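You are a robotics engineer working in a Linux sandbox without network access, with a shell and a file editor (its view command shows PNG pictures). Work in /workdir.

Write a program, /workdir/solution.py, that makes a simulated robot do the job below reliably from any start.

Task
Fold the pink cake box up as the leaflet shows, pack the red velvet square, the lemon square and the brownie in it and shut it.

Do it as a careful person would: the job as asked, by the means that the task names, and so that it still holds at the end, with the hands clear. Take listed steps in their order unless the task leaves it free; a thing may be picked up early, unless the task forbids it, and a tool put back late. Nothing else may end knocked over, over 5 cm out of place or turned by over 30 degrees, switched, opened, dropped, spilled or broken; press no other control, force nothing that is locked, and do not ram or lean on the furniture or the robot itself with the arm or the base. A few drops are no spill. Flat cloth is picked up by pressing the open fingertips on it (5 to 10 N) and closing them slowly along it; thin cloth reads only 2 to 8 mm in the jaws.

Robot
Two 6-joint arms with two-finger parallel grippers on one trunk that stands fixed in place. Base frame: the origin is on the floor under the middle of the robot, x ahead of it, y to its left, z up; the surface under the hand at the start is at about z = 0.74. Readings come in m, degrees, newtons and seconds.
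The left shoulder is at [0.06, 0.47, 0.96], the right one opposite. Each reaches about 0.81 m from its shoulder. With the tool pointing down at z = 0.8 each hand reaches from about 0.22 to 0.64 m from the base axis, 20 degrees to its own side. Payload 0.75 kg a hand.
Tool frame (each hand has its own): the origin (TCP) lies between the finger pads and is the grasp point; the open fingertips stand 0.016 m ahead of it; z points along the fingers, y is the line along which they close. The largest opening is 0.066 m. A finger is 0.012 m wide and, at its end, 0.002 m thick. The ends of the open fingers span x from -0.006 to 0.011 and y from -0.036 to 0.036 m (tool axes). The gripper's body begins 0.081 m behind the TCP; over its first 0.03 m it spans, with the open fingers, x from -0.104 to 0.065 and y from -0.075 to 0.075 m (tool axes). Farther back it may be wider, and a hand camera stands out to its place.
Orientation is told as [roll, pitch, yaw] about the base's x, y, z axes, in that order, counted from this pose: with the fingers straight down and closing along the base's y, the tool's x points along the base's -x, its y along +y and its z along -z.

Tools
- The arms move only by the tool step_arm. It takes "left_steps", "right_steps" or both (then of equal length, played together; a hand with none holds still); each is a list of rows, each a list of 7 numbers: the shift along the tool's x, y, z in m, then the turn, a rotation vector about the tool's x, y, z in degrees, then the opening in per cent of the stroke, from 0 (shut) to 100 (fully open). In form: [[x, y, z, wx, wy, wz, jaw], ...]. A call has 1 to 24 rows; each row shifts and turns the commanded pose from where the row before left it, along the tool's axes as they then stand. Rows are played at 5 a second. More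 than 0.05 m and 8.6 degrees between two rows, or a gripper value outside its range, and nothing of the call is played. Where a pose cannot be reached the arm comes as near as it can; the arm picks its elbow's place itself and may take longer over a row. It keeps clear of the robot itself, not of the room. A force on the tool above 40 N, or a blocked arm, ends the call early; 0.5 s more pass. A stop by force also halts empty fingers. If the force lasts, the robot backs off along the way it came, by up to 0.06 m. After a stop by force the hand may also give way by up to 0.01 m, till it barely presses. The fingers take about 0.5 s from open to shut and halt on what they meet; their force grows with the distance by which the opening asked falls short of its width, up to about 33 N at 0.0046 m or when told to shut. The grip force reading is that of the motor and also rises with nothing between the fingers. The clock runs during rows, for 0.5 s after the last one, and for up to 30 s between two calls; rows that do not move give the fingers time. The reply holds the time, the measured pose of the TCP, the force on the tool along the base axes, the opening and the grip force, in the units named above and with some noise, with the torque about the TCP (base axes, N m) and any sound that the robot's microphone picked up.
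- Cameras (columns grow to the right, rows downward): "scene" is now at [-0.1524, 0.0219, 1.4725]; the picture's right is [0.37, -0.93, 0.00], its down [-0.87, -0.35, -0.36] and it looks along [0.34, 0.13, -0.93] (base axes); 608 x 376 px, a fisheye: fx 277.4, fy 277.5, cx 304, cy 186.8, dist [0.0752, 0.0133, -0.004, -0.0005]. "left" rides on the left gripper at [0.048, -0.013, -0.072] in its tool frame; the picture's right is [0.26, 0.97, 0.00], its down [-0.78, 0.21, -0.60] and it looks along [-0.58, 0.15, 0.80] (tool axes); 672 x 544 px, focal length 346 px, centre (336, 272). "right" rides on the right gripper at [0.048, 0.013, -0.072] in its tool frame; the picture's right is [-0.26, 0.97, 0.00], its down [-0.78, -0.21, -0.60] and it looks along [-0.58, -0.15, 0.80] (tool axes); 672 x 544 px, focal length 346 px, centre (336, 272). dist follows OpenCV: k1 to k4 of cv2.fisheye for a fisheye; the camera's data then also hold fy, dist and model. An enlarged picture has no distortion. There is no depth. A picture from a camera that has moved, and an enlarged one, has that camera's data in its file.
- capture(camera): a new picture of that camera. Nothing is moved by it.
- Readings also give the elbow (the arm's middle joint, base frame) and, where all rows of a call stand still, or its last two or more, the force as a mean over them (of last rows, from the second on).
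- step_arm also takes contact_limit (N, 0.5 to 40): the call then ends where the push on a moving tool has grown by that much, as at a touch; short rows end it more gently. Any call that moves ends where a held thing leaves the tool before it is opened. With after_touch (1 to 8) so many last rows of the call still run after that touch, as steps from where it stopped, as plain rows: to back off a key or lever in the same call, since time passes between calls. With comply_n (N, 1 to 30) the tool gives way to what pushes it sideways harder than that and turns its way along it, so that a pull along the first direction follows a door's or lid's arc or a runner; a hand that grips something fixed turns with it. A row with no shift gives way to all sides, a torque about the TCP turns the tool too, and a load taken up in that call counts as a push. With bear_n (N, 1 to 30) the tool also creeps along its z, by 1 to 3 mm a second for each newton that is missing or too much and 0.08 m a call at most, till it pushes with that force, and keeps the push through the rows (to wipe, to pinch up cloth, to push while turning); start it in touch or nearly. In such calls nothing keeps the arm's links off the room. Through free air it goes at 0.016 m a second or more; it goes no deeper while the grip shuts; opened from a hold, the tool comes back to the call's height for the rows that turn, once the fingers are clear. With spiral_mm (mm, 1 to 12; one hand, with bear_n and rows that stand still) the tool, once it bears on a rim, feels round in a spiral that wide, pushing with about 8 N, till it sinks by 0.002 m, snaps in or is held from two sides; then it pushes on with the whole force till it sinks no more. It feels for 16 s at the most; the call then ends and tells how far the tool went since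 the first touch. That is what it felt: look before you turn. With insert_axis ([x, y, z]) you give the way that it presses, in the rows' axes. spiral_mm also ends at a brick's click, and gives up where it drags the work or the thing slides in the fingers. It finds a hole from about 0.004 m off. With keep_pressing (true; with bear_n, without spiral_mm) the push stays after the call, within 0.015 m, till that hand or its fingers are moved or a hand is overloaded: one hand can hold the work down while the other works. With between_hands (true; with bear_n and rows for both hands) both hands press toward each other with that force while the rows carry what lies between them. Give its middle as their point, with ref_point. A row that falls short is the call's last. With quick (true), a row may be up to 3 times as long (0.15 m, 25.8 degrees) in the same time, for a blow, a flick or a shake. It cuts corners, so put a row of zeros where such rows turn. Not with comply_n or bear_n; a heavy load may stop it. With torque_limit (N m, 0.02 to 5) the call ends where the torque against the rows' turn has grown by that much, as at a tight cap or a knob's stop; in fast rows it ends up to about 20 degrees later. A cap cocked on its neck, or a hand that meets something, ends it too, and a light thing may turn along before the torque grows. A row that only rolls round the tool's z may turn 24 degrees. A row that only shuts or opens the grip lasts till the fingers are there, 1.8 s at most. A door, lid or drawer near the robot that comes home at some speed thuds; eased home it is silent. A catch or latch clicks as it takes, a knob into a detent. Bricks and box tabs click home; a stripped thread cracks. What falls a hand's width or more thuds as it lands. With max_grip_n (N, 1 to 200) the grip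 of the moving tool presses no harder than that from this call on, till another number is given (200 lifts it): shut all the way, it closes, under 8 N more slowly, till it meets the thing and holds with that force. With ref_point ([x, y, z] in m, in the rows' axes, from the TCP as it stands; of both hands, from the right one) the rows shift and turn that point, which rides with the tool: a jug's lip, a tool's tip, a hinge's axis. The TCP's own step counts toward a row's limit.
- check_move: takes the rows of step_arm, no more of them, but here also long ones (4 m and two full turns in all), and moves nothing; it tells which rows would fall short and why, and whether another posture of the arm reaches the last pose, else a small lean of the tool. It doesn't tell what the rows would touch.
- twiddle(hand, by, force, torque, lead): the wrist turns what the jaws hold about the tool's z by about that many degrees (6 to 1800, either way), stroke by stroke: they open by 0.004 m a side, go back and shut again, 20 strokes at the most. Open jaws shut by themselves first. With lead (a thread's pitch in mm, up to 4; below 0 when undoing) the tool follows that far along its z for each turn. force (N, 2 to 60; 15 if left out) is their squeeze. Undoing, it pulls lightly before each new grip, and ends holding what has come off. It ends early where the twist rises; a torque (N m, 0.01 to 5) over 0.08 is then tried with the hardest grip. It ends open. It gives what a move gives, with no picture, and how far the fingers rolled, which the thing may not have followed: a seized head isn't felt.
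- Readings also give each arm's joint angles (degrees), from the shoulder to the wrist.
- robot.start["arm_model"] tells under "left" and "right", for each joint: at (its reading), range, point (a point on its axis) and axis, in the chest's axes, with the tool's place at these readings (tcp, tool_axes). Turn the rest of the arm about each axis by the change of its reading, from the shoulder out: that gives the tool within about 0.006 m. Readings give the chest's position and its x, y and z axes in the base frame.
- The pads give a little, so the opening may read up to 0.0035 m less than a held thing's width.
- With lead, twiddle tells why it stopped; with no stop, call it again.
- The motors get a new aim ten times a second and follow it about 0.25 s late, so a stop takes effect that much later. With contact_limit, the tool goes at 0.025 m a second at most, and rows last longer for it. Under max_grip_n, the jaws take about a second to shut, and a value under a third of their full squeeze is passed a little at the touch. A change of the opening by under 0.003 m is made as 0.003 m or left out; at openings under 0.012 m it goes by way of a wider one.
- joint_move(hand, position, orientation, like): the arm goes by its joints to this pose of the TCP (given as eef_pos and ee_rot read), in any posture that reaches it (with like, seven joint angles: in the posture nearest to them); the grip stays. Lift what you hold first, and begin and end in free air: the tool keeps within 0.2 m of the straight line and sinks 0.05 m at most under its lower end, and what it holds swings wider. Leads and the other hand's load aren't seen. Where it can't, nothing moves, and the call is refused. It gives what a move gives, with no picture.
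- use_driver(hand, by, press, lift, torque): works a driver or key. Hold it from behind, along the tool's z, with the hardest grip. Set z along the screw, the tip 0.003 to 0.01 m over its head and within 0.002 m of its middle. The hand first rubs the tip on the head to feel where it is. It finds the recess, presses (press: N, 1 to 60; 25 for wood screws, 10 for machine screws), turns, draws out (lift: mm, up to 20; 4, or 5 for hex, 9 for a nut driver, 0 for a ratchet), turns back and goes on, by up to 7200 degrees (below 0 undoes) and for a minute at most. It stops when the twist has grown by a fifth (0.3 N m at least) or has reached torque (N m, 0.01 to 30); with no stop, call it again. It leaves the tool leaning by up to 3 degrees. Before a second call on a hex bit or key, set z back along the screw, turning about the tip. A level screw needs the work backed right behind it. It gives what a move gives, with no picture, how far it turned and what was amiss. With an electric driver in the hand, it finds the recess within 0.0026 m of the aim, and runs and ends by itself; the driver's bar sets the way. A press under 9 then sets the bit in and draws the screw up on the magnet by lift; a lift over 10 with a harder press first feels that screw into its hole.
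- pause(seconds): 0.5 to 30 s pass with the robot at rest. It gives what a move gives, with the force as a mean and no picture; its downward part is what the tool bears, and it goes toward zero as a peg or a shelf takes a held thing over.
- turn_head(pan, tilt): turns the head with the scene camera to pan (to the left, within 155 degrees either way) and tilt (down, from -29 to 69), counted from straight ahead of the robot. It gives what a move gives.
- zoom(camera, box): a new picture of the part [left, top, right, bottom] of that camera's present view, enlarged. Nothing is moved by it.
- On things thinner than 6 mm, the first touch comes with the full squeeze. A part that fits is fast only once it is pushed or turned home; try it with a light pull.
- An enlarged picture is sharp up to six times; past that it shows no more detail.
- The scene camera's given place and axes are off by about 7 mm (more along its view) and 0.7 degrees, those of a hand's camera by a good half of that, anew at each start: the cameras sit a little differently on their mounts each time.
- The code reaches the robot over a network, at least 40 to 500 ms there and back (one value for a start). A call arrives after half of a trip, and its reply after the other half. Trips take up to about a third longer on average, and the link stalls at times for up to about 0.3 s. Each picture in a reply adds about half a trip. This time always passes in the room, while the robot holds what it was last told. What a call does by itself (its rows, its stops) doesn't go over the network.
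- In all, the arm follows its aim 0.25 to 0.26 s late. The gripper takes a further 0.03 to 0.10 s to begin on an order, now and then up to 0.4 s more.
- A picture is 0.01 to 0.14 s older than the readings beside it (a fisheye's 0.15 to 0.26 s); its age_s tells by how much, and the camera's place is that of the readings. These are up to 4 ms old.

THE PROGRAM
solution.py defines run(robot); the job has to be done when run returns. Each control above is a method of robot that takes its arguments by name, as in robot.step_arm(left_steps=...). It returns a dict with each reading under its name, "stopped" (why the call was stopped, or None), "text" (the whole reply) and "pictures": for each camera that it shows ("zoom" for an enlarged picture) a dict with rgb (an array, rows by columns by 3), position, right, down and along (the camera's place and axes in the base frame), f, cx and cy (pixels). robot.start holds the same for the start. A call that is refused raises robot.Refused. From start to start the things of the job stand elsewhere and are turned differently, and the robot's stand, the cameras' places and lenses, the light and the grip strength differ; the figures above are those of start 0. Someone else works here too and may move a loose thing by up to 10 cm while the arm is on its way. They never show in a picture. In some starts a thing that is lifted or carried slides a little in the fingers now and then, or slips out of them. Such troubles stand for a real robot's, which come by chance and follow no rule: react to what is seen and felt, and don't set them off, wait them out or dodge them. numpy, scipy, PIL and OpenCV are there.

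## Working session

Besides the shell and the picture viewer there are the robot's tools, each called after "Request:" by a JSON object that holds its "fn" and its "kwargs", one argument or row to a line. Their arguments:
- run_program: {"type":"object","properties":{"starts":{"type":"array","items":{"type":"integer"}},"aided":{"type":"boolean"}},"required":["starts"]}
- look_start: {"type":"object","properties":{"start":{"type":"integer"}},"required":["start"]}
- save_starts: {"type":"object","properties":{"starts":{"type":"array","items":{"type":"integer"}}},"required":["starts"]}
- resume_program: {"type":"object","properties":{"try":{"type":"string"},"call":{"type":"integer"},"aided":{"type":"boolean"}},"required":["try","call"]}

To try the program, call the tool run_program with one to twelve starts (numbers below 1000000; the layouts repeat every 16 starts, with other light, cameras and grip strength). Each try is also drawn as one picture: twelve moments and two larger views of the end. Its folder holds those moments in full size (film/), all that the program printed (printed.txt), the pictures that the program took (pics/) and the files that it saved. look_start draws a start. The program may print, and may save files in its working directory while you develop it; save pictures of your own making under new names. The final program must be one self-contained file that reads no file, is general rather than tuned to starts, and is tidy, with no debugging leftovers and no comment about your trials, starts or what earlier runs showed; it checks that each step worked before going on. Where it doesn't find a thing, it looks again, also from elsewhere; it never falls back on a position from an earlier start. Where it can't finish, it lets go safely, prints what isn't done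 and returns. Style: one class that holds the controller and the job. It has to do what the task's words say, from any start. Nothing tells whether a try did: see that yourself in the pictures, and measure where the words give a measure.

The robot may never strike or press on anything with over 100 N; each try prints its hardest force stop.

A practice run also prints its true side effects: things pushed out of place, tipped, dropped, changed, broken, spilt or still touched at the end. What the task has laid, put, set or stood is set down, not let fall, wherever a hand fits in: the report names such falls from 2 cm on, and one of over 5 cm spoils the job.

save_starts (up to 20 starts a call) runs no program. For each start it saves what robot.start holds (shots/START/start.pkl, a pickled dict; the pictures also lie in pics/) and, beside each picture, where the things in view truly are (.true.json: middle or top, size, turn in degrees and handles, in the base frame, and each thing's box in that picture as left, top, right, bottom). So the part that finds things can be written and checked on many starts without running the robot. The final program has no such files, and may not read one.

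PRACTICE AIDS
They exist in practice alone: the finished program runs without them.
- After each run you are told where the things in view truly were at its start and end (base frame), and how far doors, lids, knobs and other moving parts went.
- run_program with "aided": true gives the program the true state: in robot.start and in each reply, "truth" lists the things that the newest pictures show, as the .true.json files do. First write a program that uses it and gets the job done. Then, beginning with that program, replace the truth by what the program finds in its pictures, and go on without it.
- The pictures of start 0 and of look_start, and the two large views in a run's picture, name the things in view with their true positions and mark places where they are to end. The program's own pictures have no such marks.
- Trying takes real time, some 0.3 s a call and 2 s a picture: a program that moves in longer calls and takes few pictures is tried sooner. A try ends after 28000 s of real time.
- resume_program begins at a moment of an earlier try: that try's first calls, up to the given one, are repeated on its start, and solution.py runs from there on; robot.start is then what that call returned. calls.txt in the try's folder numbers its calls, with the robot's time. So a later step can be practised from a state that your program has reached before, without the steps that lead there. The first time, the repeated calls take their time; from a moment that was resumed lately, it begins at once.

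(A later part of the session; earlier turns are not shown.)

View /workdir/runs/002_start0/pics/005_zoom.png

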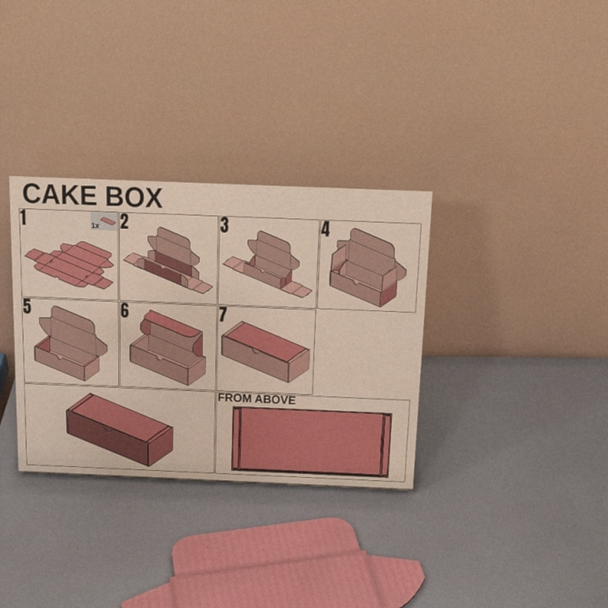

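View /workdir/runs/002_start0/pics/006_zoom.png

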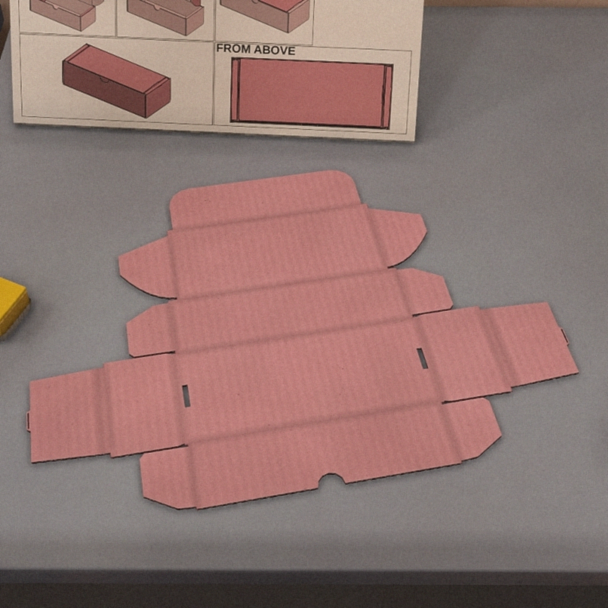

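View /workdir/runs/002_start0/film.png

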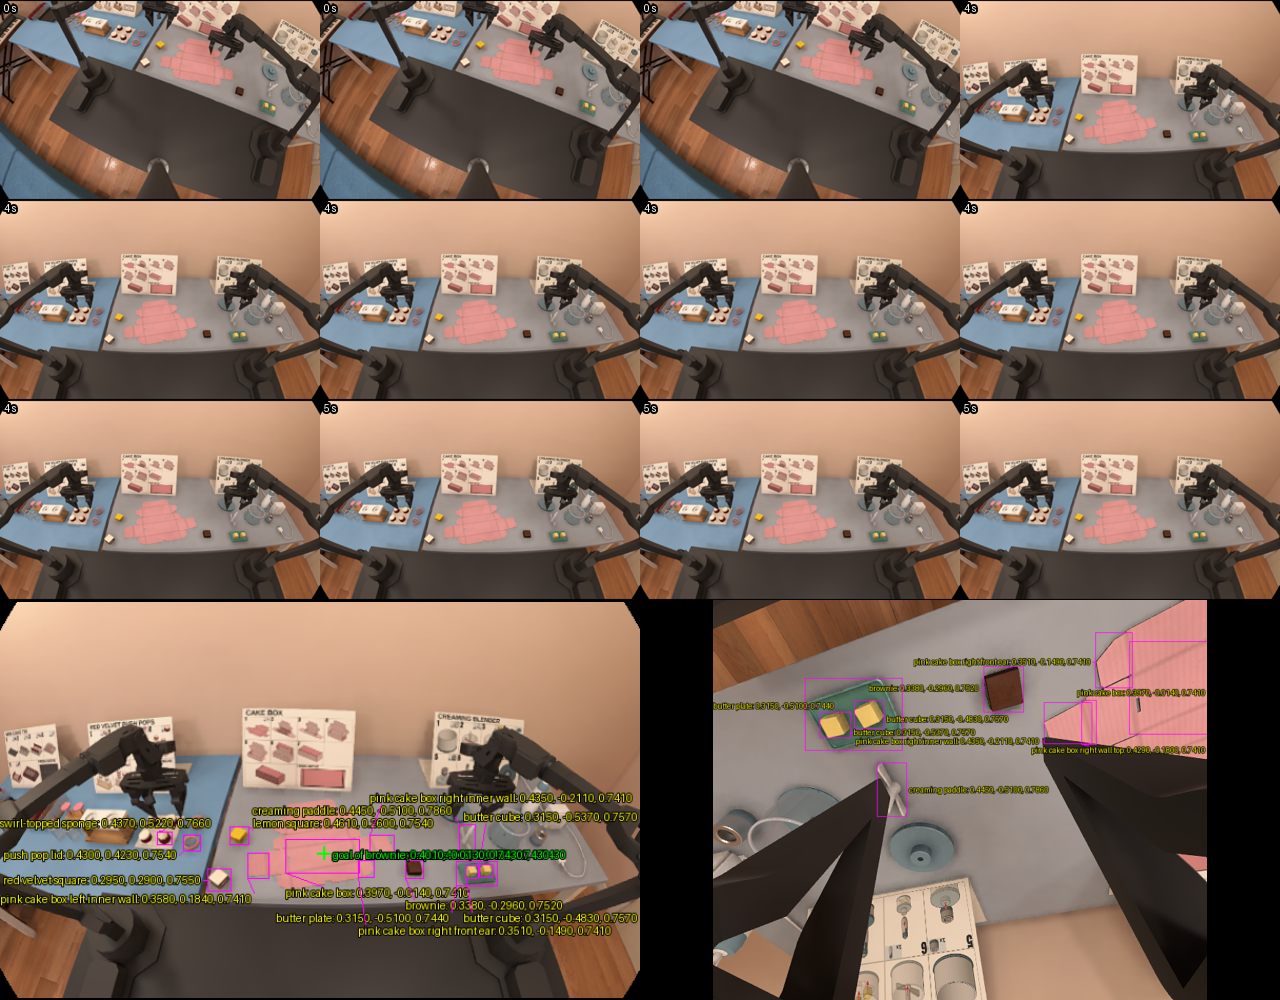

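```bash
cd /workdir; cat > solution.py <<'E'
import numpy as np
from PIL import Image
def run(robot):
    r=robot.joint_move(hand='left',position=[0.3,0.35,1.05],orientation=[0,0,0])
    r=robot.joint_move(hand='right',position=[0.3,-0.35,1.05],orientation=[0,0,0])
    r=robot.turn_head(pan=0,tilt=45)
    r=robot.zoom(camera='scene',box=[230,105,290,165])
    r=robot.zoom(camera='scene',box=[275,105,335,165])
    for pos,ori in [([0.45,0.0,0.98],[0,-30,0]),([0.45,0.0,0.95],[0,-20,20]),([0.5,0.0,0.95],[0,0,0]),([0.40,-0.1,0.9],[0,20,0]),([0.40,-0.0,0.95],[0,30,0])]:
        try:
            r=robot.joint_move(hand='right',position=pos,orientation=ori); print(pos,ori,r['right_eef_pos'],r['right_ee_rot'],r['right_joint angles'])
            r=robot.capture(camera='right')
            print([ (t['name'],t) for t in r['truth'] if 'lid' in t['name'] or 'flap' in t['name'] or 'wing' in t['name']] if isinstance(r['truth'],list) else r['truth'])
        except robot.Refused as e: print(pos,ori,e)
    print(r.keys())
E
```

```text
(no output)
```

Request:
{"fn": "run_program", "kwargs": {
  "starts": [0],
  "aided": true
}}

```text
start 0: the program ran to its end; ended at 10 s after 13 calls; force stops 0; side effects: none; picture: runs/003_start0/film.png
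truly, at the start (base frame, m): pink cake box middle [0.397, -0.014, 0.741], turned -79.0 degrees; red velvet square middle [0.295, 0.29, 0.755], turned 57.0 degrees; pink cake box inside top [0.401, -0.013, 0.743], turned -79.0 degrees; lemon square middle [0.461, 0.26, 0.754], turned -25.0 degrees; brownie middle [0.338, -0.296, 0.752], turned -91.0 degrees; pink cake box front wall middle [0.325, -0.028, 0.741], turned to -0.0 degrees (shut 90.0, open 0.0); pink cake box right front ear middle [0.351, -0.149, 0.741], turned to -0.0 degrees (shut 90.0, open 0.0); pink cake box right outer wall middle [0.423, -0.149, 0.741], turned to -0.0 degrees (shut 90.0, open 0.0); pink cake box right wall top middle [0.429, -0.18, 0.741], turned to -0.0 degrees (shut 90.0, open 0.0); pink cake box back wall middle [0.469, 0.0, 0.741], turned to -0.0 degrees (shut 90.0, open 0.0); pink cake box right back ear middle [0.491, -0.122, 0.741], turned to 0.0 degrees (shut 90.0, open 0.0); pink cake box right inner wall middle [0.435, -0.211, 0.741], turned to 0.0 degrees (shut 90.0, open 0.0); pink cake box left inner wall middle [0.358, 0.184, 0.741], turned to 0.0 degrees (shut 90.0, open 0.0); pink cake box left front ear middle [0.303, 0.094, 0.741], turned to -0.0 degrees (shut 90.0, open 0.0); pink cake box left wall top middle [0.364, 0.153, 0.741], turned to -0.0 degrees (shut 90.0, open 0.0); pink cake box left outer wall middle [0.371, 0.121, 0.741], turned to -0.0 degrees (shut 90.0, open 0.0)
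truly, at the end (base frame, m): pink cake box middle [0.397, -0.014, 0.741], turned -79.0 degrees; red velvet square middle [0.295, 0.29, 0.755], turned 57.0 degrees; pink cake box inside top [0.401, -0.013, 0.743], turned -79.0 degrees; lemon square middle [0.461, 0.26, 0.754], turned -25.0 degrees; brownie middle [0.338, -0.296, 0.752], turned -91.0 degrees; pink cake box right outer wall middle [0.423, -0.149, 0.741], turned to -0.0 degrees (shut 90.0, open 0.0); pink cake box right front ear middle [0.351, -0.149, 0.741], turned to -0.0 degrees (shut 90.0, open 0.0); pink cake box right wall top middle [0.429, -0.18, 0.741], turned to -0.0 degrees (shut 90.0, open 0.0); pink cake box right back ear middle [0.491, -0.122, 0.741], turned to 0.0 degrees (shut 90.0, open 0.0); pink cake box front wall middle [0.325, -0.028, 0.741], turned to -0.0 degrees (shut 90.0, open 0.0); pink cake box right inner wall middle [0.435, -0.211, 0.741], turned to 0.0 degrees (shut 90.0, open 0.0); pink cake box back wall middle [0.469, 0.0, 0.741], turned to -0.0 degrees (shut 90.0, open 0.0); pink cake box right lid wing middle [0.561, -0.102, 0.741], turned to 0.0 degrees (shut 90.0, open 0.0); pink cake box lid middle [0.539, 0.014, 0.741], turned to -0.0 degrees (shut 90.0, open 0.0); pink cake box left front ear middle [0.303, 0.094, 0.741], turned to -0.0 degrees (shut 90.0, open 0.0); pink cake box left outer wall middle [0.371, 0.121, 0.741], turned to -0.0 degrees (shut 90.0, open 0.0)
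truly, parts that move: pink cake box front wall turns from 90 (shut) to 0 (open) degrees: -0 at the start, -0 to -0 on the way, -0 at the end; pink cake box right front ear turns from 90 (shut) to 0 (open) degrees: -0 at the start, -0 to -0 on the way, -0 at the end; pink cake box right outer wall turns from 90 (shut) to 0 (open) degrees: -0 at the start, -0 to -0 on the way, -0 at the end; pink cake box right wall top turns from 90 (shut) to 0 (open) degrees: -0 at the start, -0 to -0 on the way, -0 at the end; pink cake box back wall turns from 90 (shut) to 0 (open) degrees: -0 at the start, -0 to -0 on the way, -0 at the end; pink cake box right back ear turns from 90 (shut) to 0 (open) degrees: 0 at the start, 0 to 0 on the way, 0 at the end; pink cake box right inner wall turns from 90 (shut) to 0 (open) degrees: 0 at the start, 0 to 0 on the way, 0 at the end; pink cake box left inner wall turns from 90 (shut) to 0 (open) degrees: 0 at the start, 0 to 0 on the way, 0 at the end
moves': 'turns', 'axis': [0.98, 0.19, 0.0], 'pivot': [0.518, 0.109, 0.741], 'now': 0.0, 'shut_open': [90.0, 0.0]}), ('pink cake box right lid wing', {'name': 'pink cake box right lid wing', 'centre': [0.561, -0.102, 0.741], 'handles': [[0.572, -0.12, 0.741]], 'moves': 'turns', 'axis': [-0.98, -0.19, 0.0], 'pivot': [0.556, -0.082, 0.741], 'now': 0.0, 'shut_open': [90.0, 0.0]}), ('pink cake box tuck flap', {'name': 'pink cake box tuck flap', 'centre': [0.605, 0.027, 0.741], 'handles': [[0.622, 0.03, 0.741]], 'moves': 'turns', 'axis': [0.19, -0.98, 0.0], 'pivot': [0.58, 0.022, 0.741], 'now': -0.0, 'shut_open': [90.0, 0.0]})]
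[0.45, 0.0, 0.95] [0, -20, 20] [0.4482, -0.0004, 0.9423] [-0.6, -19.4, 19.9] [54.1, 45.1, 0.0, 44.7, -11.7, 74.7, 35.8]
[('pink cake box lid', {'name': 'pink cake box lid', 'centre': [0.539, 0.014, 0.741], 'moves': 'turns', 'axis': [0.19, -0.98, 0.0], 'pivot': [0.497, 0.006, 0.741], 'now': -0.0, 'shut_open': [90.0, 0.0]}), ('pink cake box left lid wing', {'name': 'pink cake box left lid wing', 'centre': [0.515, 0.129, 0.741], 'handles': [[0.519, 0.151, 0.741]], 'moves': 'turns', 'axis': [0.98, 0.19, 0.0], 'pivot': [0.518, 0.109, 0.741], 'now': 0.0, 'shut_open': [90.0, 0.0]}), ('pink cake box right lid wing', {'name': 'pink cake box right lid wing', 'centre': [0.561, -0.102, 0.741], 'handles': [[0.572, -0.12, 0.741]], 'moves': 'turns', 'axis': [-0.98, -0.19, 0.0], 'pivot': [0.556, -0.082, 0.741], 'now': 0.0, 'shut_open': [90.0, 0.0]}), ('pink cake box tuck flap', {'name': 'pink cake box tuck flap', 'centre': [0.605, 0.027, 0.741], 'handles': [[0.622, 0.03, 0.741]], 'moves': 'turns', 'axis': [0.19, -0.98, 0.0], 'pivot': [0.58, 0.022, 0.741], 'now': -0.0, 'shut_open': [90.0, 0.0]})]
[0.5, 0.0, 0.95] [0, 0, 0] it found no way there; nothing moved
[0.4, -0.1, 0.9] [0, 20, 0] [0.4006, -0.0995, 0.895] [-0.3, 19.7, 0.2] [42.4, 45.4, 0.0, 53.2, 12.9, 96.3, 41.8]
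[('pink cake box right lid wing', {'name': 'pink cake box right lid wing', 'centre': [0.561, -0.102, 0.741], 'handles': [[0.572, -0.12, 0.741]], 'moves': 'turns', 'axis': [-0.98, -0.19, 0.0], 'pivot': [0.556, -0.082, 0.741], 'now': 0.0, 'shut_open': [90.0, 0.0]}), ('pink cake box lid', {'name': 'pink cake box lid', 'centre': [0.539, 0.014, 0.741], 'moves': 'turns', 'axis': [0.19, -0.98, 0.0], 'pivot': [0.497, 0.006, 0.741], 'now': -0.0, 'shut_open': [90.0, 0.0]})]
[0.4, -0.0, 0.95] [0, 30, 0] it found no way there; nothing moved
dict_keys(['stopped', 'text', 'taken', 'truth', 'pictures'])
```

```bash
cd /workdir; ls runs/003_start0/pics; cat > mont.py <<'E'
#!/usr/bin/env python3
"""mont.py out cols scale files... : montage"""
import sys
from PIL import Image, ImageDraw
out,cols,sc=sys.argv[1],int(sys.argv[2]),float(sys.argv[3]); fs=sys.argv[4:]
ims=[Image.open(f).convert('RGB') for f in fs]
ims=[i.resize((int(i.width*sc),int(i.height*sc)),Image.LANCZOS) for i in ims]
w=max(i.width for i in ims);h=max(i.height for i in ims)
W=Image.new('RGB',(w*cols,h*((len(ims)+cols-1)//cols)))
for k,i in enumerate(ims):
    ImageDraw.Draw(i).text((3,3),fs[k].split('/')[-1][:-4],fill=(0,255,0))
    W.paste(i,((k%cols)*w,(k//cols)*h))
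W.save(out)
E
python3 mont.py /tmp/m.png 2 1 runs/003_start0/pics/00[45]_zoom.png; python3 mont.py /tmp/m2.png 2 1 runs/003_start0/pics/0{07,09,12}_right.png; head -c 1500 runs/003_start0/printed.txt
```

```text
000_left.json
000_left.png
000_right.json
000_right.png
000_scene.json
000_scene.png
004_zoom.json
004_zoom.png
005_zoom.json
005_zoom.png
008_right.json
008_right.png
010_right.json
010_right.png
013_right.json
013_right.png
[0.45, 0.0, 0.98] [0, -30, 0] [0.449, -0.0019, 0.9711] [-0.9, -29.0, 0.5] [58.2, 45.0, 0.0, 42.1, -25.2, 78.5, 59.8]
[('pink cake box lid', {'name': 'pink cake box lid', 'centre': [0.539, 0.014, 0.741], 'moves': 'turns', 'axis': [0.19, -0.98, 0.0], 'pivot': [0.497, 0.006, 0.741], 'now': -0.0, 'shut_open': [90.0, 0.0]}), ('pink cake box left lid wing', {'name': 'pink cake box left lid wing', 'centre': [0.515, 0.129, 0.741], 'handles': [[0.519, 0.151, 0.741]], 'moves': 'turns', 'axis': [0.98, 0.19, 0.0], 'pivot': [0.518, 0.109, 0.741], 'now': 0.0, 'shut_open': [90.0, 0.0]}), ('pink cake box right lid wing', {'name': 'pink cake box right lid wing', 'centre': [0.561, -0.102, 0.741], 'handles': [[0.572, -0.12, 0.741]], 'moves': 'turns', 'axis': [-0.98, -0.19, 0.0], 'pivot': [0.556, -0.082, 0.741], 'now': 0.0, 'shut_open': [90.0, 0.0]}), ('pink cake box tuck flap', {'name': 'pink cake box tuck flap', 'centre': [0.605, 0.027, 0.741], 'handles': [[0.622, 0.03, 0.741]], 'moves': 'turns', 'axis': [0.19, -0.98, 0.0], 'pivot': [0.58, 0.022, 0.741], 'now': -0.0, 'shut_open': [90.0, 0.0]})]
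[0.45, 0.0, 0.95] [0, -20, 20] [0.4482, -0.0004, 0.9423] [-0.6, -19.4, 19.9] [54.1, 45.1, 0.0, 44.7, -11.7, 74.7, 35.8]
[('pink cake box lid', {'name': 'pink cake box lid', 'centre': [0.539, 0.014, 0.741], 'moves': 'turns', 'axis': [0.19, -0.98, 0.0], 'pivot': [0.497, 0.006, 0.741], 'now': -0.0, 'shut_open': [90.0, 0.0]}), ('pink cake box left lid wing', {'name': 'pink cake box left lid wing', 'centre':Traceback (most recent call last):
  File "/workdir/mont.py", line 6, in <module>
    ims=[Image.open(f).convert('RGB') for f in fs]
         ~~~~~~~~~~^^^
    fp = builtins.open(filename, "rb")
FileNotFoundError: [Errno 2] No such file or directory: 'runs/003_start0/pics/007_right.png'
```

View /tmp/m.png

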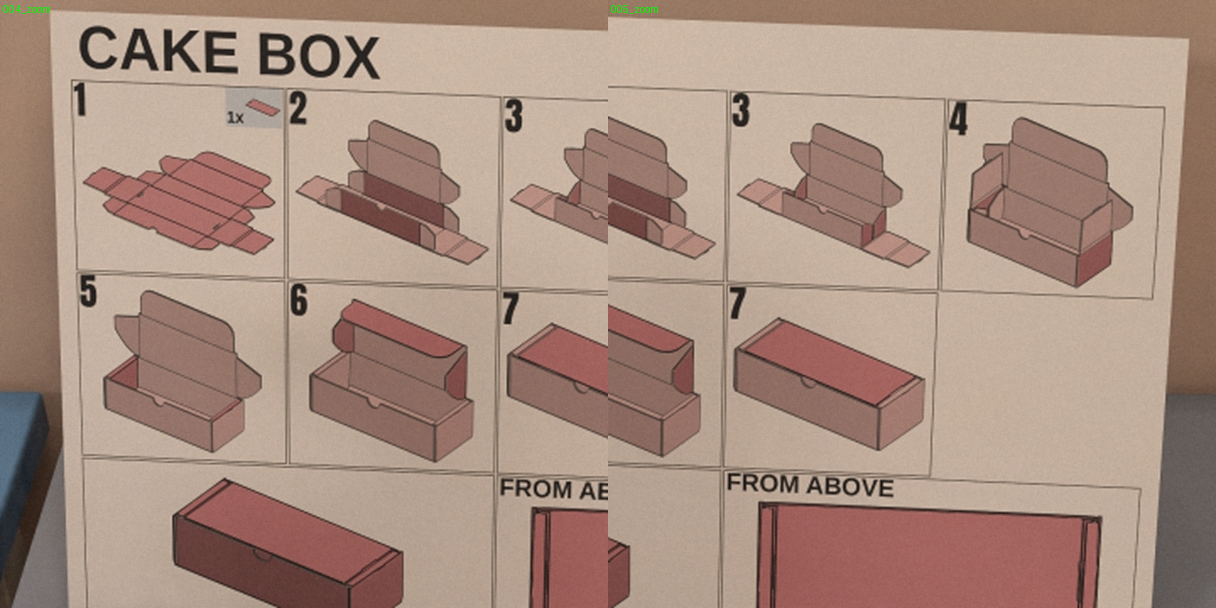

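View /tmp/m2.png

```text
The path /tmp/m2.png does not exist. Please provide a valid path.
```

```bash
cd /workdir; python3 mont.py /tmp/m2.png 2 1 runs/003_start0/pics/0{08,13}_right.png
```

```text
(no output)
```

View /tmp/m2.png

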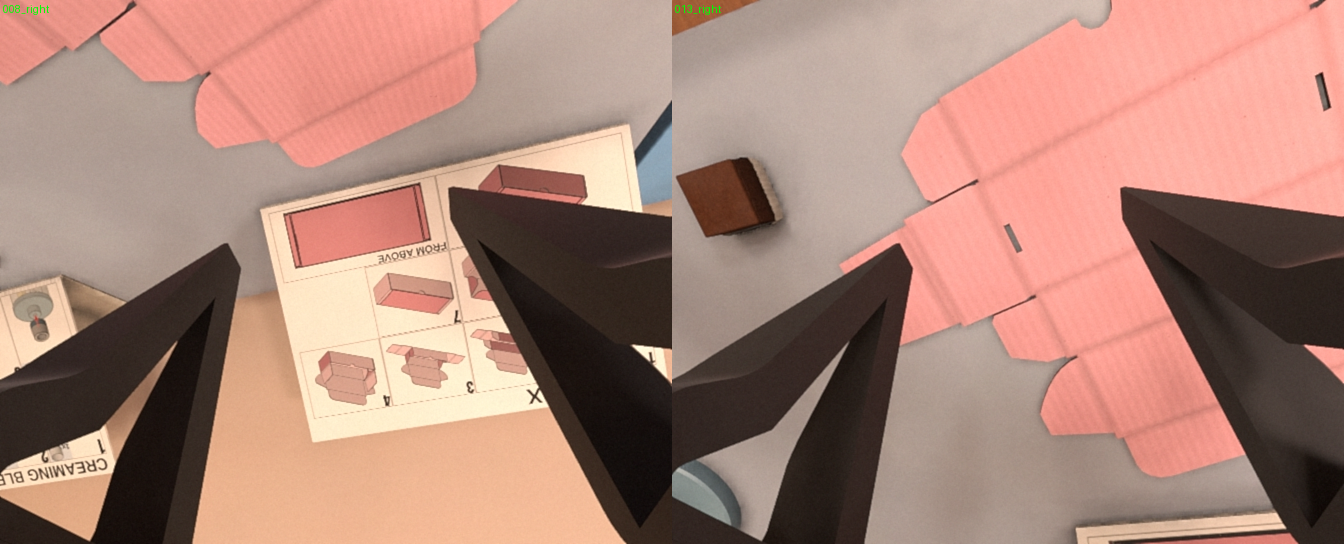

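```bash
cd /workdir; cat > /tmp/rect.py <<'E'
import json,numpy as np,cv2
def rect(f,c,ang,z=0.743,ur=(-0.13,0.27),vr=(-0.26,0.26),s=2500):
    J=json.load(open(f+'.json')); im=cv2.imread(f+'.png')
    U=np.array([np.cos(ang),np.sin(ang),0]);V=np.array([-np.sin(ang),np.cos(ang),0])
    uu=np.arange(ur[1],ur[0],-1/s); vv=np.arange(vr[1],vr[0],-1/s)
    P=np.array([c[0],c[1],z])+uu[:,None,None]*U+vv[None,:,None]*V-np.array(J['position'])
    x=P@J['right'];y=P@J['down'];w=P@J['along']
    o=cv2.remap(im,(J['cx']+J['f']*x/w).astype('f4'),(J['cy']+J['f']*y/w).astype('f4'),cv2.INTER_CUBIC)
    for u in np.arange(-0.12,0.27,0.02):
        r=int((ur[1]-u)*s); cv2.line(o,(0,r),(12,r),(0,255,0),1); cv2.putText(o,'%d'%round(u*1000),(14,r+4),0,0.4,(0,255,0))
    for v in np.arange(-0.24,0.25,0.02):
        r=int((vr[1]-v)*s); cv2.line(o,(r,0),(r,12),(0,255,0),1); cv2.putText(o,'%d'%round(v*1000),(r-12,24),0,0.4,(0,255,0))
    return o
if __name__=='__main__':
    cv2.imwrite('/tmp/r.png',rect('runs/002_start0/pics/006_zoom',(0.397,-0.014),np.radians(11)))
E
python3 /tmp/rect.py
```

```text
(no output)
```

View /tmp/r.png

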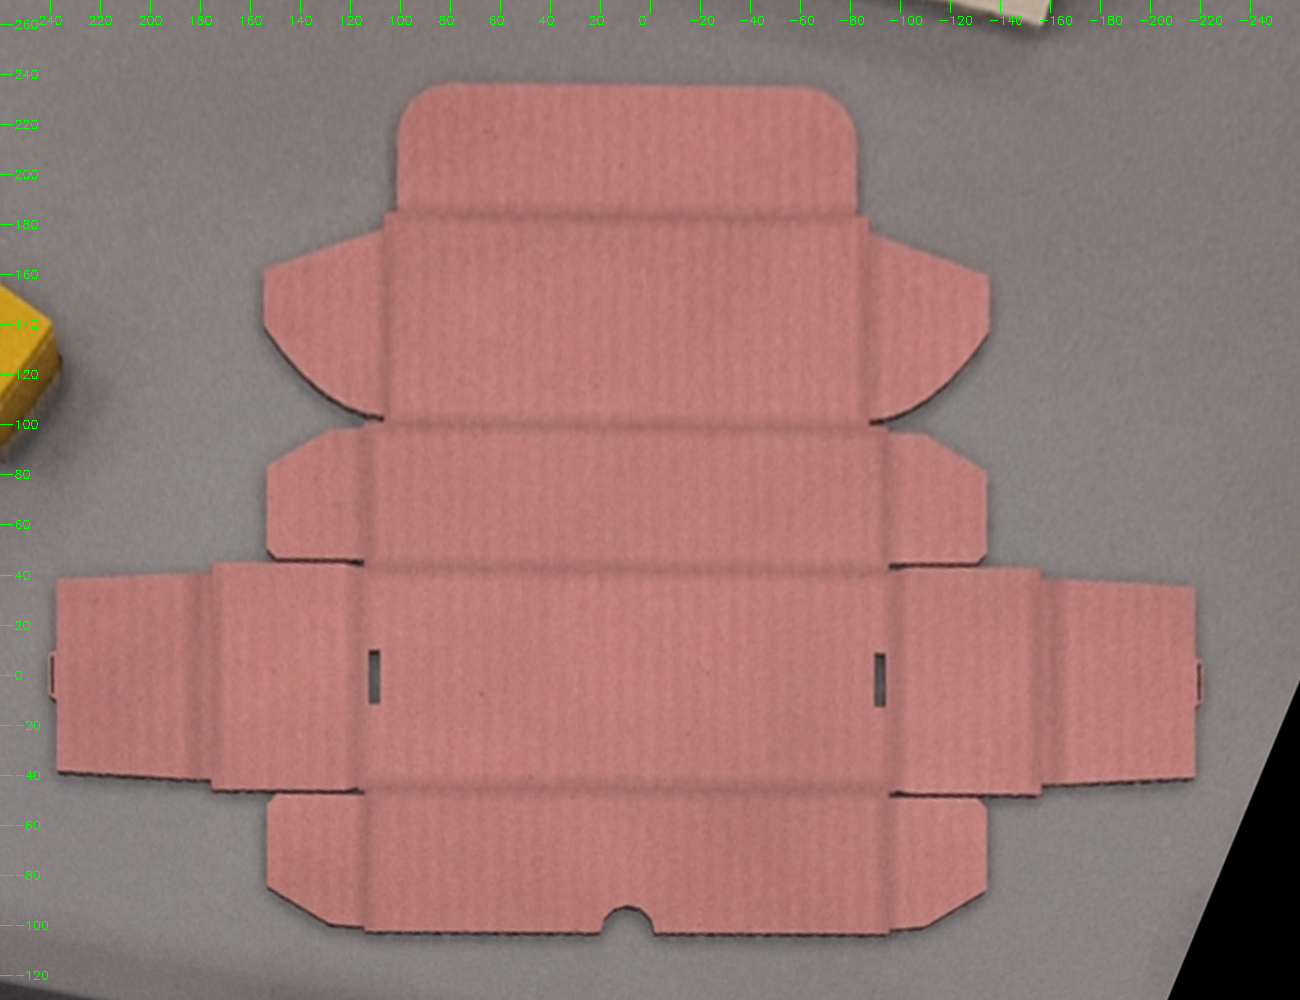

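```bash
mkdir -p /workdir/dev; cd /workdir; cat > dev/lib0.py <<'E'
import numpy as np, cv2, time, pickle
from scipy.spatial.transform import Rotation as Rot
np.set_printoptions(precision=4,suppress=True,linewidth=200)
R0=np.diag([-1.,1,-1])
def rpy2R(a): return Rot.from_euler('xyz',a,degrees=True).as_matrix()@R0
def R2rpy(R): return Rot.from_matrix(R@R0).as_euler('xyz',degrees=True)
def unit(v): v=np.asarray(v,float); return v/np.linalg.norm(v)
def frame(z,y):
    z=unit(z); y=np.asarray(y,float); y=unit(y-z*(y@z)); return np.column_stack([np.cross(y,z),y,z])
class B:
    def __init__(s,robot):
        s.r=robot; s.last=robot.start; s.cmd={}; s.jaw={'left':100,'right':100}
        for h in('left','right'): s.cmd[h]=s.meas(h)
    def meas(s,h): return np.array(s.last[h+'_eef_pos']),rpy2R(s.last[h+'_ee_rot'])
    def jm(s,h,p,R):
        s.last=s.r.joint_move(hand=h,position=list(map(float,p)),orientation=list(map(float,R2rpy(R)))); s.cmd[h]=(np.array(p,float),R)
    def rows(s,h,wps,step,ang=8):
        p,R=s.cmd[h]; out=[]
        for q,Q,j in wps:
            q=np.asarray(q,float); w=Rot.from_matrix(R.T@Q).as_rotvec()
            n=max(1,int(np.ceil(max(np.linalg.norm(q-p)/step,np.degrees(np.linalg.norm(w))/ang)-1e-6)))
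            d=(q-p)/n
            for k in range(n):
                out.append([*(R.T@d),*np.degrees(w/n),j]); R=R@Rot.from_rotvec(w/n).as_matrix()
            p,R=q,Q; s.jaw[h]=j
        s.cmd[h]=(p,R); return out
    def go(s,step=0.03,hold=0,**kw):
        hs={h:s.rows(h,kw.pop(h),step) for h in('left','right') if h in kw}
        n=max(len(v) for v in hs.values())+hold
        for h in hs: hs[h]+=[[0,0,0,0,0,0,s.jaw[h]]]*(n-len(hs[h]))
        for k in range(0,n,24):
            s.last=s.r.step_arm(**{h+'_steps':[[float(x) for x in r] for r in v[k:k+24]] for h,v in hs.items()},**kw)
            if s.last['stopped']: print('STOP',s.last['stopped']); break
        return s.last
    def show(s,h,tag=''):
        p,R=s.meas(h); q,Q=s.cmd[h]
        print(tag,h,'t',s.last['time'],'p',p,'err mm',((p-q)*1000).round(1),'rot',np.degrees(Rot.from_matrix(R@Q.T).as_rotvec()).round(1),'F',s.last[h+'_ft_force'],'op',s.last[h+'_opening'])
E
cat > dev/e1.py <<'E'
def run(robot):
    b=B(robot)
    b.jm('left',[0.3,0.2,0.95],rpy2R([0,0,0])); b.show('left')
    b.jm('right',[0.3,-0.2,0.95],rpy2R([0,0,0])); b.show('right')
    b.last=robot.turn_head(pan=0,tilt=55)
    t=time.time()
    r=b.go(left=[([0.35,0.1,0.9],rpy2R([-30,0,0]),100)]); print(time.time()-t, r.keys(), r['pictures'].keys(), r['taken']); print(r['text']); b.show('left')
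    for i in range(3):
        b.go(left=[([0.35,0.1,0.9],rpy2R([-30,0,0]),100)]); b.show('left','same')
    for d in [0.002,0.004,0.006,0.008,0.006,0.004,0.002,0]:
        b.go(left=[([0.35+d,0.1,0.9],rpy2R([-30,0,0]),100)]); b.show('left',d)
    for d in [0.003,0.006,0.009,0.012,0.009,0.006,0.003,0,-0.003,-0.006]:
        b.go(left=[([0.35,0.1,0.9+d],rpy2R([-30,0,0]),100)]); b.show('left',d)
    print(time.time()-t)
    R=frame([0,-1,0],[1,0,0]); print(R)
    b.go(left=[([0.35,0.0,0.9],rpy2R([-90,0,0]),0)]); b.show('left')
    def zoom(p,half=40):
        c=robot.capture(camera='scene')['pictures']['scene']
        d=np.array(p)-c['position']; x=np.array([[[d@c['right']/(d@c['along']),d@c['down']/(d@c['along'])]]])
        K=np.array([[c['f'],0,c['cx']],[0,c['fy'],c['cy']],[0,0,1]])
        u,v=cv2.fisheye.distortPoints(x,K,c['dist'])[0,0]
        robot.zoom(camera='scene',box=[int(u-half),int(v-half),int(u+half),int(v+half)])
    zoom([0.35,0.07,0.9],45)
    b.go(left=[([0.35,0.0,0.9],frame([0,-1,0],[0.75,0,-0.66]),0)]); b.show('left')
    zoom([0.35,0.07,0.9],45)
    b.go(left=[([0.35,0.0,0.9],frame([0,-1,0],[0.66,0,0.75]),0)]); b.show('left')
    zoom([0.35,0.07,0.9],45)
    b.go(left=[([0.35,0.0,0.9],frame([0,-1,0],[0.66,0,0.75]),100)]); b.show('left')
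    zoom([0.35,0.07,0.9],45)
E
cat dev/lib0.py dev/e1.py > solution.py
```

```text
(no output)
```

Request:
{"fn": "run_program", "kwargs": {
  "starts": [0]
}}

```text
start 0: the program crashed; ended at 6 s after 4 calls; force stops 0; side effects: none; picture: runs/004_start0/film.png
truly, at the start (base frame, m): pink cake box middle [0.397, -0.014, 0.741], turned -79.0 degrees; red velvet square middle [0.295, 0.29, 0.755], turned 57.0 degrees; pink cake box inside top [0.401, -0.013, 0.743], turned -79.0 degrees; lemon square middle [0.461, 0.26, 0.754], turned -25.0 degrees; brownie middle [0.338, -0.296, 0.752], turned -91.0 degrees; pink cake box front wall middle [0.325, -0.028, 0.741], turned to -0.0 degrees (shut 90.0, open 0.0); pink cake box right front ear middle [0.351, -0.149, 0.741], turned to -0.0 degrees (shut 90.0, open 0.0); pink cake box right outer wall middle [0.423, -0.149, 0.741], turned to -0.0 degrees (shut 90.0, open 0.0); pink cake box right wall top middle [0.429, -0.18, 0.741], turned to -0.0 degrees (shut 90.0, open 0.0); pink cake box back wall middle [0.469, 0.0, 0.741], turned to -0.0 degrees (shut 90.0, open 0.0); pink cake box right back ear middle [0.491, -0.122, 0.741], turned to 0.0 degrees (shut 90.0, open 0.0); pink cake box right inner wall middle [0.435, -0.211, 0.741], turned to 0.0 degrees (shut 90.0, open 0.0); pink cake box left inner wall middle [0.358, 0.184, 0.741], turned to 0.0 degrees (shut 90.0, open 0.0); pink cake box left front ear middle [0.303, 0.094, 0.741], turned to -0.0 degrees (shut 90.0, open 0.0); pink cake box left wall top middle [0.364, 0.153, 0.741], turned to -0.0 degrees (shut 90.0, open 0.0); pink cake box left outer wall middle [0.371, 0.121, 0.741], turned to -0.0 degrees (shut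 90.0, open 0.0)
truly, at the end (base frame, m): pink cake box middle [0.397, -0.014, 0.741], turned -79.0 degrees; red velvet square middle [0.295, 0.29, 0.755], turned 57.0 degrees; pink cake box inside top [0.401, -0.013, 0.743], turned -79.0 degrees; lemon square middle [0.461, 0.26, 0.754], turned -25.0 degrees; brownie middle [0.338, -0.296, 0.752], turned -91.0 degrees; pink cake box left outer wall middle [0.371, 0.121, 0.741], turned to -0.0 degrees (shut 90.0, open 0.0); pink cake box left front ear middle [0.303, 0.094, 0.741], turned to -0.0 degrees (shut 90.0, open 0.0); pink cake box left wall top middle [0.364, 0.153, 0.741], turned to -0.0 degrees (shut 90.0, open 0.0); pink cake box left inner wall middle [0.358, 0.184, 0.741], turned to 0.0 degrees (shut 90.0, open 0.0); pink cake box left back ear middle [0.443, 0.121, 0.741], turned to 0.0 degrees (shut 90.0, open 0.0); pink cake box front wall middle [0.325, -0.028, 0.741], turned to -0.0 degrees (shut 90.0, open 0.0); pink cake box right front ear middle [0.351, -0.149, 0.741], turned to -0.0 degrees (shut 90.0, open 0.0); pink cake box back wall middle [0.469, 0.0, 0.741], turned to -0.0 degrees (shut 90.0, open 0.0); pink cake box left lid wing middle [0.515, 0.129, 0.741], turned to 0.0 degrees (shut 90.0, open 0.0); pink cake box right wall top middle [0.429, -0.18, 0.741], turned to -0.0 degrees (shut 90.0, open 0.0); pink cake box right outer wall middle [0.423, -0.149, 0.741], turned to -0.0 degrees (shut 90.0, open 0.0)
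truly, parts that move: pink cake box front wall turns from 90 (shut) to 0 (open) degrees: -0 at the start, -0 to -0 on the way, -0 at the end; pink cake box right front ear turns from 90 (shut) to 0 (open) degrees: -0 at the start, -0 to -0 on the way, -0 at the end; pink cake box right outer wall turns from 90 (shut) to 0 (open) degrees: -0 at the start, -0 to -0 on the way, -0 at the end; pink cake box right wall top turns from 90 (shut) to 0 (open) degrees: -0 at the start, -0 to -0 on the way, -0 at the end; pink cake box back wall turns from 90 (shut) to 0 (open) degrees: -0 at the start, -0 to -0 on the way, -0 at the end; pink cake box right back ear turns from 90 (shut) to 0 (open) degrees: 0 at the start, 0 to 0 on the way, 0 at the end; pink cake box right inner wall turns from 90 (shut) to 0 (open) degrees: 0 at the start, 0 to 0 on the way, 0 at the end; pink cake box left inner wall turns from 90 (shut) to 0 (open) degrees: 0 at the start, 0 to 0 on the way, 0 at the end
 left t 1.1 p [0.3007 0.2006 0.9428] err mm [ 0.7  0.6 -7.2] rot [1.  1.1 0.1] F [7.8, -7.4, 2.3] op 0.066
 right t 2.7 p [ 0.299  -0.1998  0.9378] err mm [ -1.    0.2 -12.2] rot [-1.6  1.5  0.2] F [8.7, 10.2, -0.3] op 0.066
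Traceback (most recent call last):
  File "solution.py", line 44, in run
    r=b.go(left=[([0.35,0.1,0.9],rpy2R([-30,0,0]),100)]); print(time.time()-t, r.keys(), r['pictures'].keys(), r['taken']); print(r['text']); b.show('left')
                                                                                                               ~^^^^^^^^^
KeyError: 'taken'
```

```bash
cd /workdir; sed -i "s/, r\['taken'\]//" dev/e1.py; cat dev/lib0.py dev/e1.py > solution.py
```

```text
(no output)
```

Request:
{"fn": "run_program", "kwargs": {
  "starts": [0],
  "aided": true
}}

```text
start 0: the program ran to its end; ended at 33 s after 37 calls; force stops 0; side effects: none; picture: runs/005_start0/film.png
truly, at the start (base frame, m): pink cake box middle [0.397, -0.014, 0.741], turned -79.0 degrees; red velvet square middle [0.295, 0.29, 0.755], turned 57.0 degrees; pink cake box inside top [0.401, -0.013, 0.743], turned -79.0 degrees; lemon square middle [0.461, 0.26, 0.754], turned -25.0 degrees; brownie middle [0.338, -0.296, 0.752], turned -91.0 degrees; pink cake box front wall middle [0.325, -0.028, 0.741], turned to -0.0 degrees (shut 90.0, open 0.0); pink cake box right front ear middle [0.351, -0.149, 0.741], turned to -0.0 degrees (shut 90.0, open 0.0); pink cake box right outer wall middle [0.423, -0.149, 0.741], turned to -0.0 degrees (shut 90.0, open 0.0); pink cake box right wall top middle [0.429, -0.18, 0.741], turned to -0.0 degrees (shut 90.0, open 0.0); pink cake box back wall middle [0.469, 0.0, 0.741], turned to -0.0 degrees (shut 90.0, open 0.0); pink cake box right back ear middle [0.491, -0.122, 0.741], turned to 0.0 degrees (shut 90.0, open 0.0); pink cake box right inner wall middle [0.435, -0.211, 0.741], turned to 0.0 degrees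 (shut 90.0, open 0.0); pink cake box left inner wall middle [0.358, 0.184, 0.741], turned to 0.0 degrees (shut 90.0, open 0.0); pink cake box left front ear middle [0.303, 0.094, 0.741], turned to -0.0 degrees (shut 90.0, open 0.0); pink cake box left wall top middle [0.364, 0.153, 0.741], turned to -0.0 degrees (shut 90.0, open 0.0); pink cake box left outer wall middle [0.371, 0.121, 0.741], turned to -0.0 degrees (shut 90.0, open 0.0)
truly, at the end (base frame, m): pink cake box middle [0.397, -0.014, 0.741], turned -79.0 degrees; red velvet square middle [0.295, 0.29, 0.755], turned 57.0 degrees; pink cake box inside top [0.401, -0.013, 0.743], turned -79.0 degrees; lemon square middle [0.461, 0.26, 0.754], turned -25.0 degrees; brownie middle [0.338, -0.296, 0.752], turned -91.0 degrees; pink cake box front wall middle [0.325, -0.028, 0.741], turned to -0.0 degrees (shut 90.0, open 0.0); pink cake box left front ear middle [0.303, 0.094, 0.741], turned to -0.0 degrees (shut 90.0, open 0.0); pink cake box back wall middle [0.469, 0.0, 0.741], turned to -0.0 degrees (shut 90.0, open 0.0); pink cake box left outer wall middle [0.371, 0.121, 0.741], turned to -0.0 degrees (shut 90.0, open 0.0); pink cake box left back ear middle [0.443, 0.121, 0.741], turned to 0.0 degrees (shut 90.0, open 0.0); pink cake box right front ear middle [0.351, -0.149, 0.741], turned to -0.0 degrees (shut 90.0, open 0.0); pink cake box left wall top middle [0.364, 0.153, 0.741], turned to -0.0 degrees (shut 90.0, open 0.0); pink cake box right outer wall middle [0.423, -0.149, 0.741], turned to -0.0 degrees (shut 90.0, open 0.0); pink cake box left inner wall middle [0.358, 0.184, 0.741], turned to 0.0 degrees (shut 90.0, open 0.0); pink cake box lid middle [0.539, 0.014, 0.741], turned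 to -0.0 degrees (shut 90.0, open 0.0); pink cake box right back ear middle [0.491, -0.122, 0.741], turned to 0.0 degrees (shut 90.0, open 0.0)
truly, parts that move: pink cake box front wall turns from 90 (shut) to 0 (open) degrees: -0 at the start, -0 to -0 on the way, -0 at the end; pink cake box right front ear turns from 90 (shut) to 0 (open) degrees: -0 at the start, -0 to -0 on the way, -0 at the end; pink cake box right outer wall turns from 90 (shut) to 0 (open) degrees: -0 at the start, -0 to -0 on the way, -0 at the end; pink cake box right wall top turns from 90 (shut) to 0 (open) degrees: -0 at the start, -0 to -0 on the way, -0 at the end; pink cake box back wall turns from 90 (shut) to 0 (open) degrees: -0 at the start, -0 to -0 on the way, -0 at the end; pink cake box right back ear turns from 90 (shut) to 0 (open) degrees: 0 at the start, 0 to 0 on the way, 0 at the end; pink cake box right inner wall turns from 90 (shut) to 0 (open) degrees: 0 at the start, 0 to 0 on the way, 0 at the end; pink cake box left inner wall turns from 90 (shut) to 0 (open) degrees: 0 at the start, 0 to 0 on the way, 0 at the end
op 0.066
0.004 left t 9.9 p [0.3497 0.1028 0.8935] err mm [-4.3  2.8 -6.5] rot [ 0.6  0.5 -0.1] F [-11.6, 9.6, -0.6] op 0.066
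0.006 left t 10.8 p [0.3513 0.1028 0.894 ] err mm [-4.7  2.8 -6. ] rot [ 0.7  0.6 -0.1] F [-11.1, 8.0, 0.1] op 0.066
0.008 left t 11.6 p [0.3531 0.1021 0.8943] err mm [-4.9  2.1 -5.7] rot [ 0.7  0.6 -0.2] F [-11.5, 9.6, -0.3] op 0.066
0.006 left t 12.4 p [0.3535 0.1023 0.894 ] err mm [-2.5  2.3 -6. ] rot [ 0.7  0.6 -0.1] F [-4.6, 4.8, 1.1] op 0.066
0.004 left t 13.2 p [0.3535 0.1023 0.894 ] err mm [-0.5  2.3 -6. ] rot [ 0.7  0.6 -0.1] F [0.7, 0.1, 2.0] op 0.066
0.002 left t 14.1 p [0.3523 0.1018 0.8937] err mm [ 0.3  1.8 -6.3] rot [ 0.7  0.6 -0.2] F [6.0, -3.8, 3.1] op 0.066
0 left t 14.9 p [0.3503 0.102  0.8916] err mm [ 0.3  2.  -8.4] rot [ 0.9  0.7 -0.2] F [5.6, -4.6, 3.5] op 0.066
0.003 left t 15.7 p [0.3502 0.1023 0.8913] err mm [  0.2   2.3 -11.7] rot [ 1.   0.9 -0. ] F [4.8, -2.8, -2.5] op 0.066
0.006 left t 16.6 p [0.3491 0.1031 0.891 ] err mm [ -0.9   3.1 -15. ] rot [ 1.3  1.1 -0. ] F [3.6, -3.3, -3.9] op 0.066
0.009 left t 17.4 p [0.3481 0.104  0.8905] err mm [ -1.9   4.  -18.5] rot [1.5 1.5 0.1] F [1.4, -0.7, -6.1] op 0.066
0.012 left t 18.3 p [0.3471 0.105  0.8903] err mm [ -2.9   5.  -21.7] rot [1.9 1.9 0.1] F [-1.8, 2.1, -7.8] op 0.066
0.009 left t 19.1 p [0.3472 0.1047 0.8907] err mm [ -2.8   4.7 -18.3] rot [ 1.9  1.8 -0. ] F [4.1, -3.5, -3.8] op 0.066
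0.006 left t 19.9 p [0.3479 0.1038 0.8914] err mm [ -2.1   3.8 -14.6] rot [ 1.6  1.5 -0. ] F [3.9, -3.3, -0.8] op 0.066
0.003 left t 20.7 p [0.3488 0.1027 0.8919] err mm [ -1.2   2.7 -11.1] rot [ 1.2  1.1 -0.2] F [3.8, -2.8, 1.6] op 0.066
0 left t 21.6 p [0.3497 0.1019 0.8921] err mm [-0.3  1.9 -7.9] rot [ 1.   0.8 -0.2] F [4.3, -3.2, 1.7] op 0.066
-0.003 left t 22.4 p [0.3501 0.1014 0.8921] err mm [ 0.1  1.4 -4.9] rot [ 0.7  0.6 -0.1] F [5.5, -3.6, 4.3] op 0.066
-0.006 left t 23.2 p [0.3499 0.1015 0.8905] err mm [-0.1  1.5 -3.5] rot [ 0.6  0.4 -0.2] F [4.2, -2.6, 4.2] op 0.066
12.299899816513062
[[ 0.  1.  0.]
 [ 0.  0. -1.]
 [-1.  0.  0.]]
 left t 25.4 p [0.3473 0.0044 0.892 ] err mm [-2.7  4.4 -8. ] rot [ 1.4  0.9 -0.1] F [-7.9, 7.6, 7.3] op 0.0
 left t 27.9 p [0.3484 0.0028 0.892 ] err mm [-1.6  2.8 -8. ] rot [0.9 0.9 0. ] F [-6.1, 6.9, 5.9] op 0.0
 left t 30.7 p [0.3485 0.0026 0.8916] err mm [-1.5  2.6 -8.4] rot [ 1.  29.2  0.2] F [-3.5, 3.8, 1.8] op 0.0
 left t 32.3 p [0.3486 0.0024 0.8917] err mm [-1.4  2.4 -8.3] rot [ 1.  29.1  0.2] F [-4.4, 4.3, 3.8] op 0.0658
```

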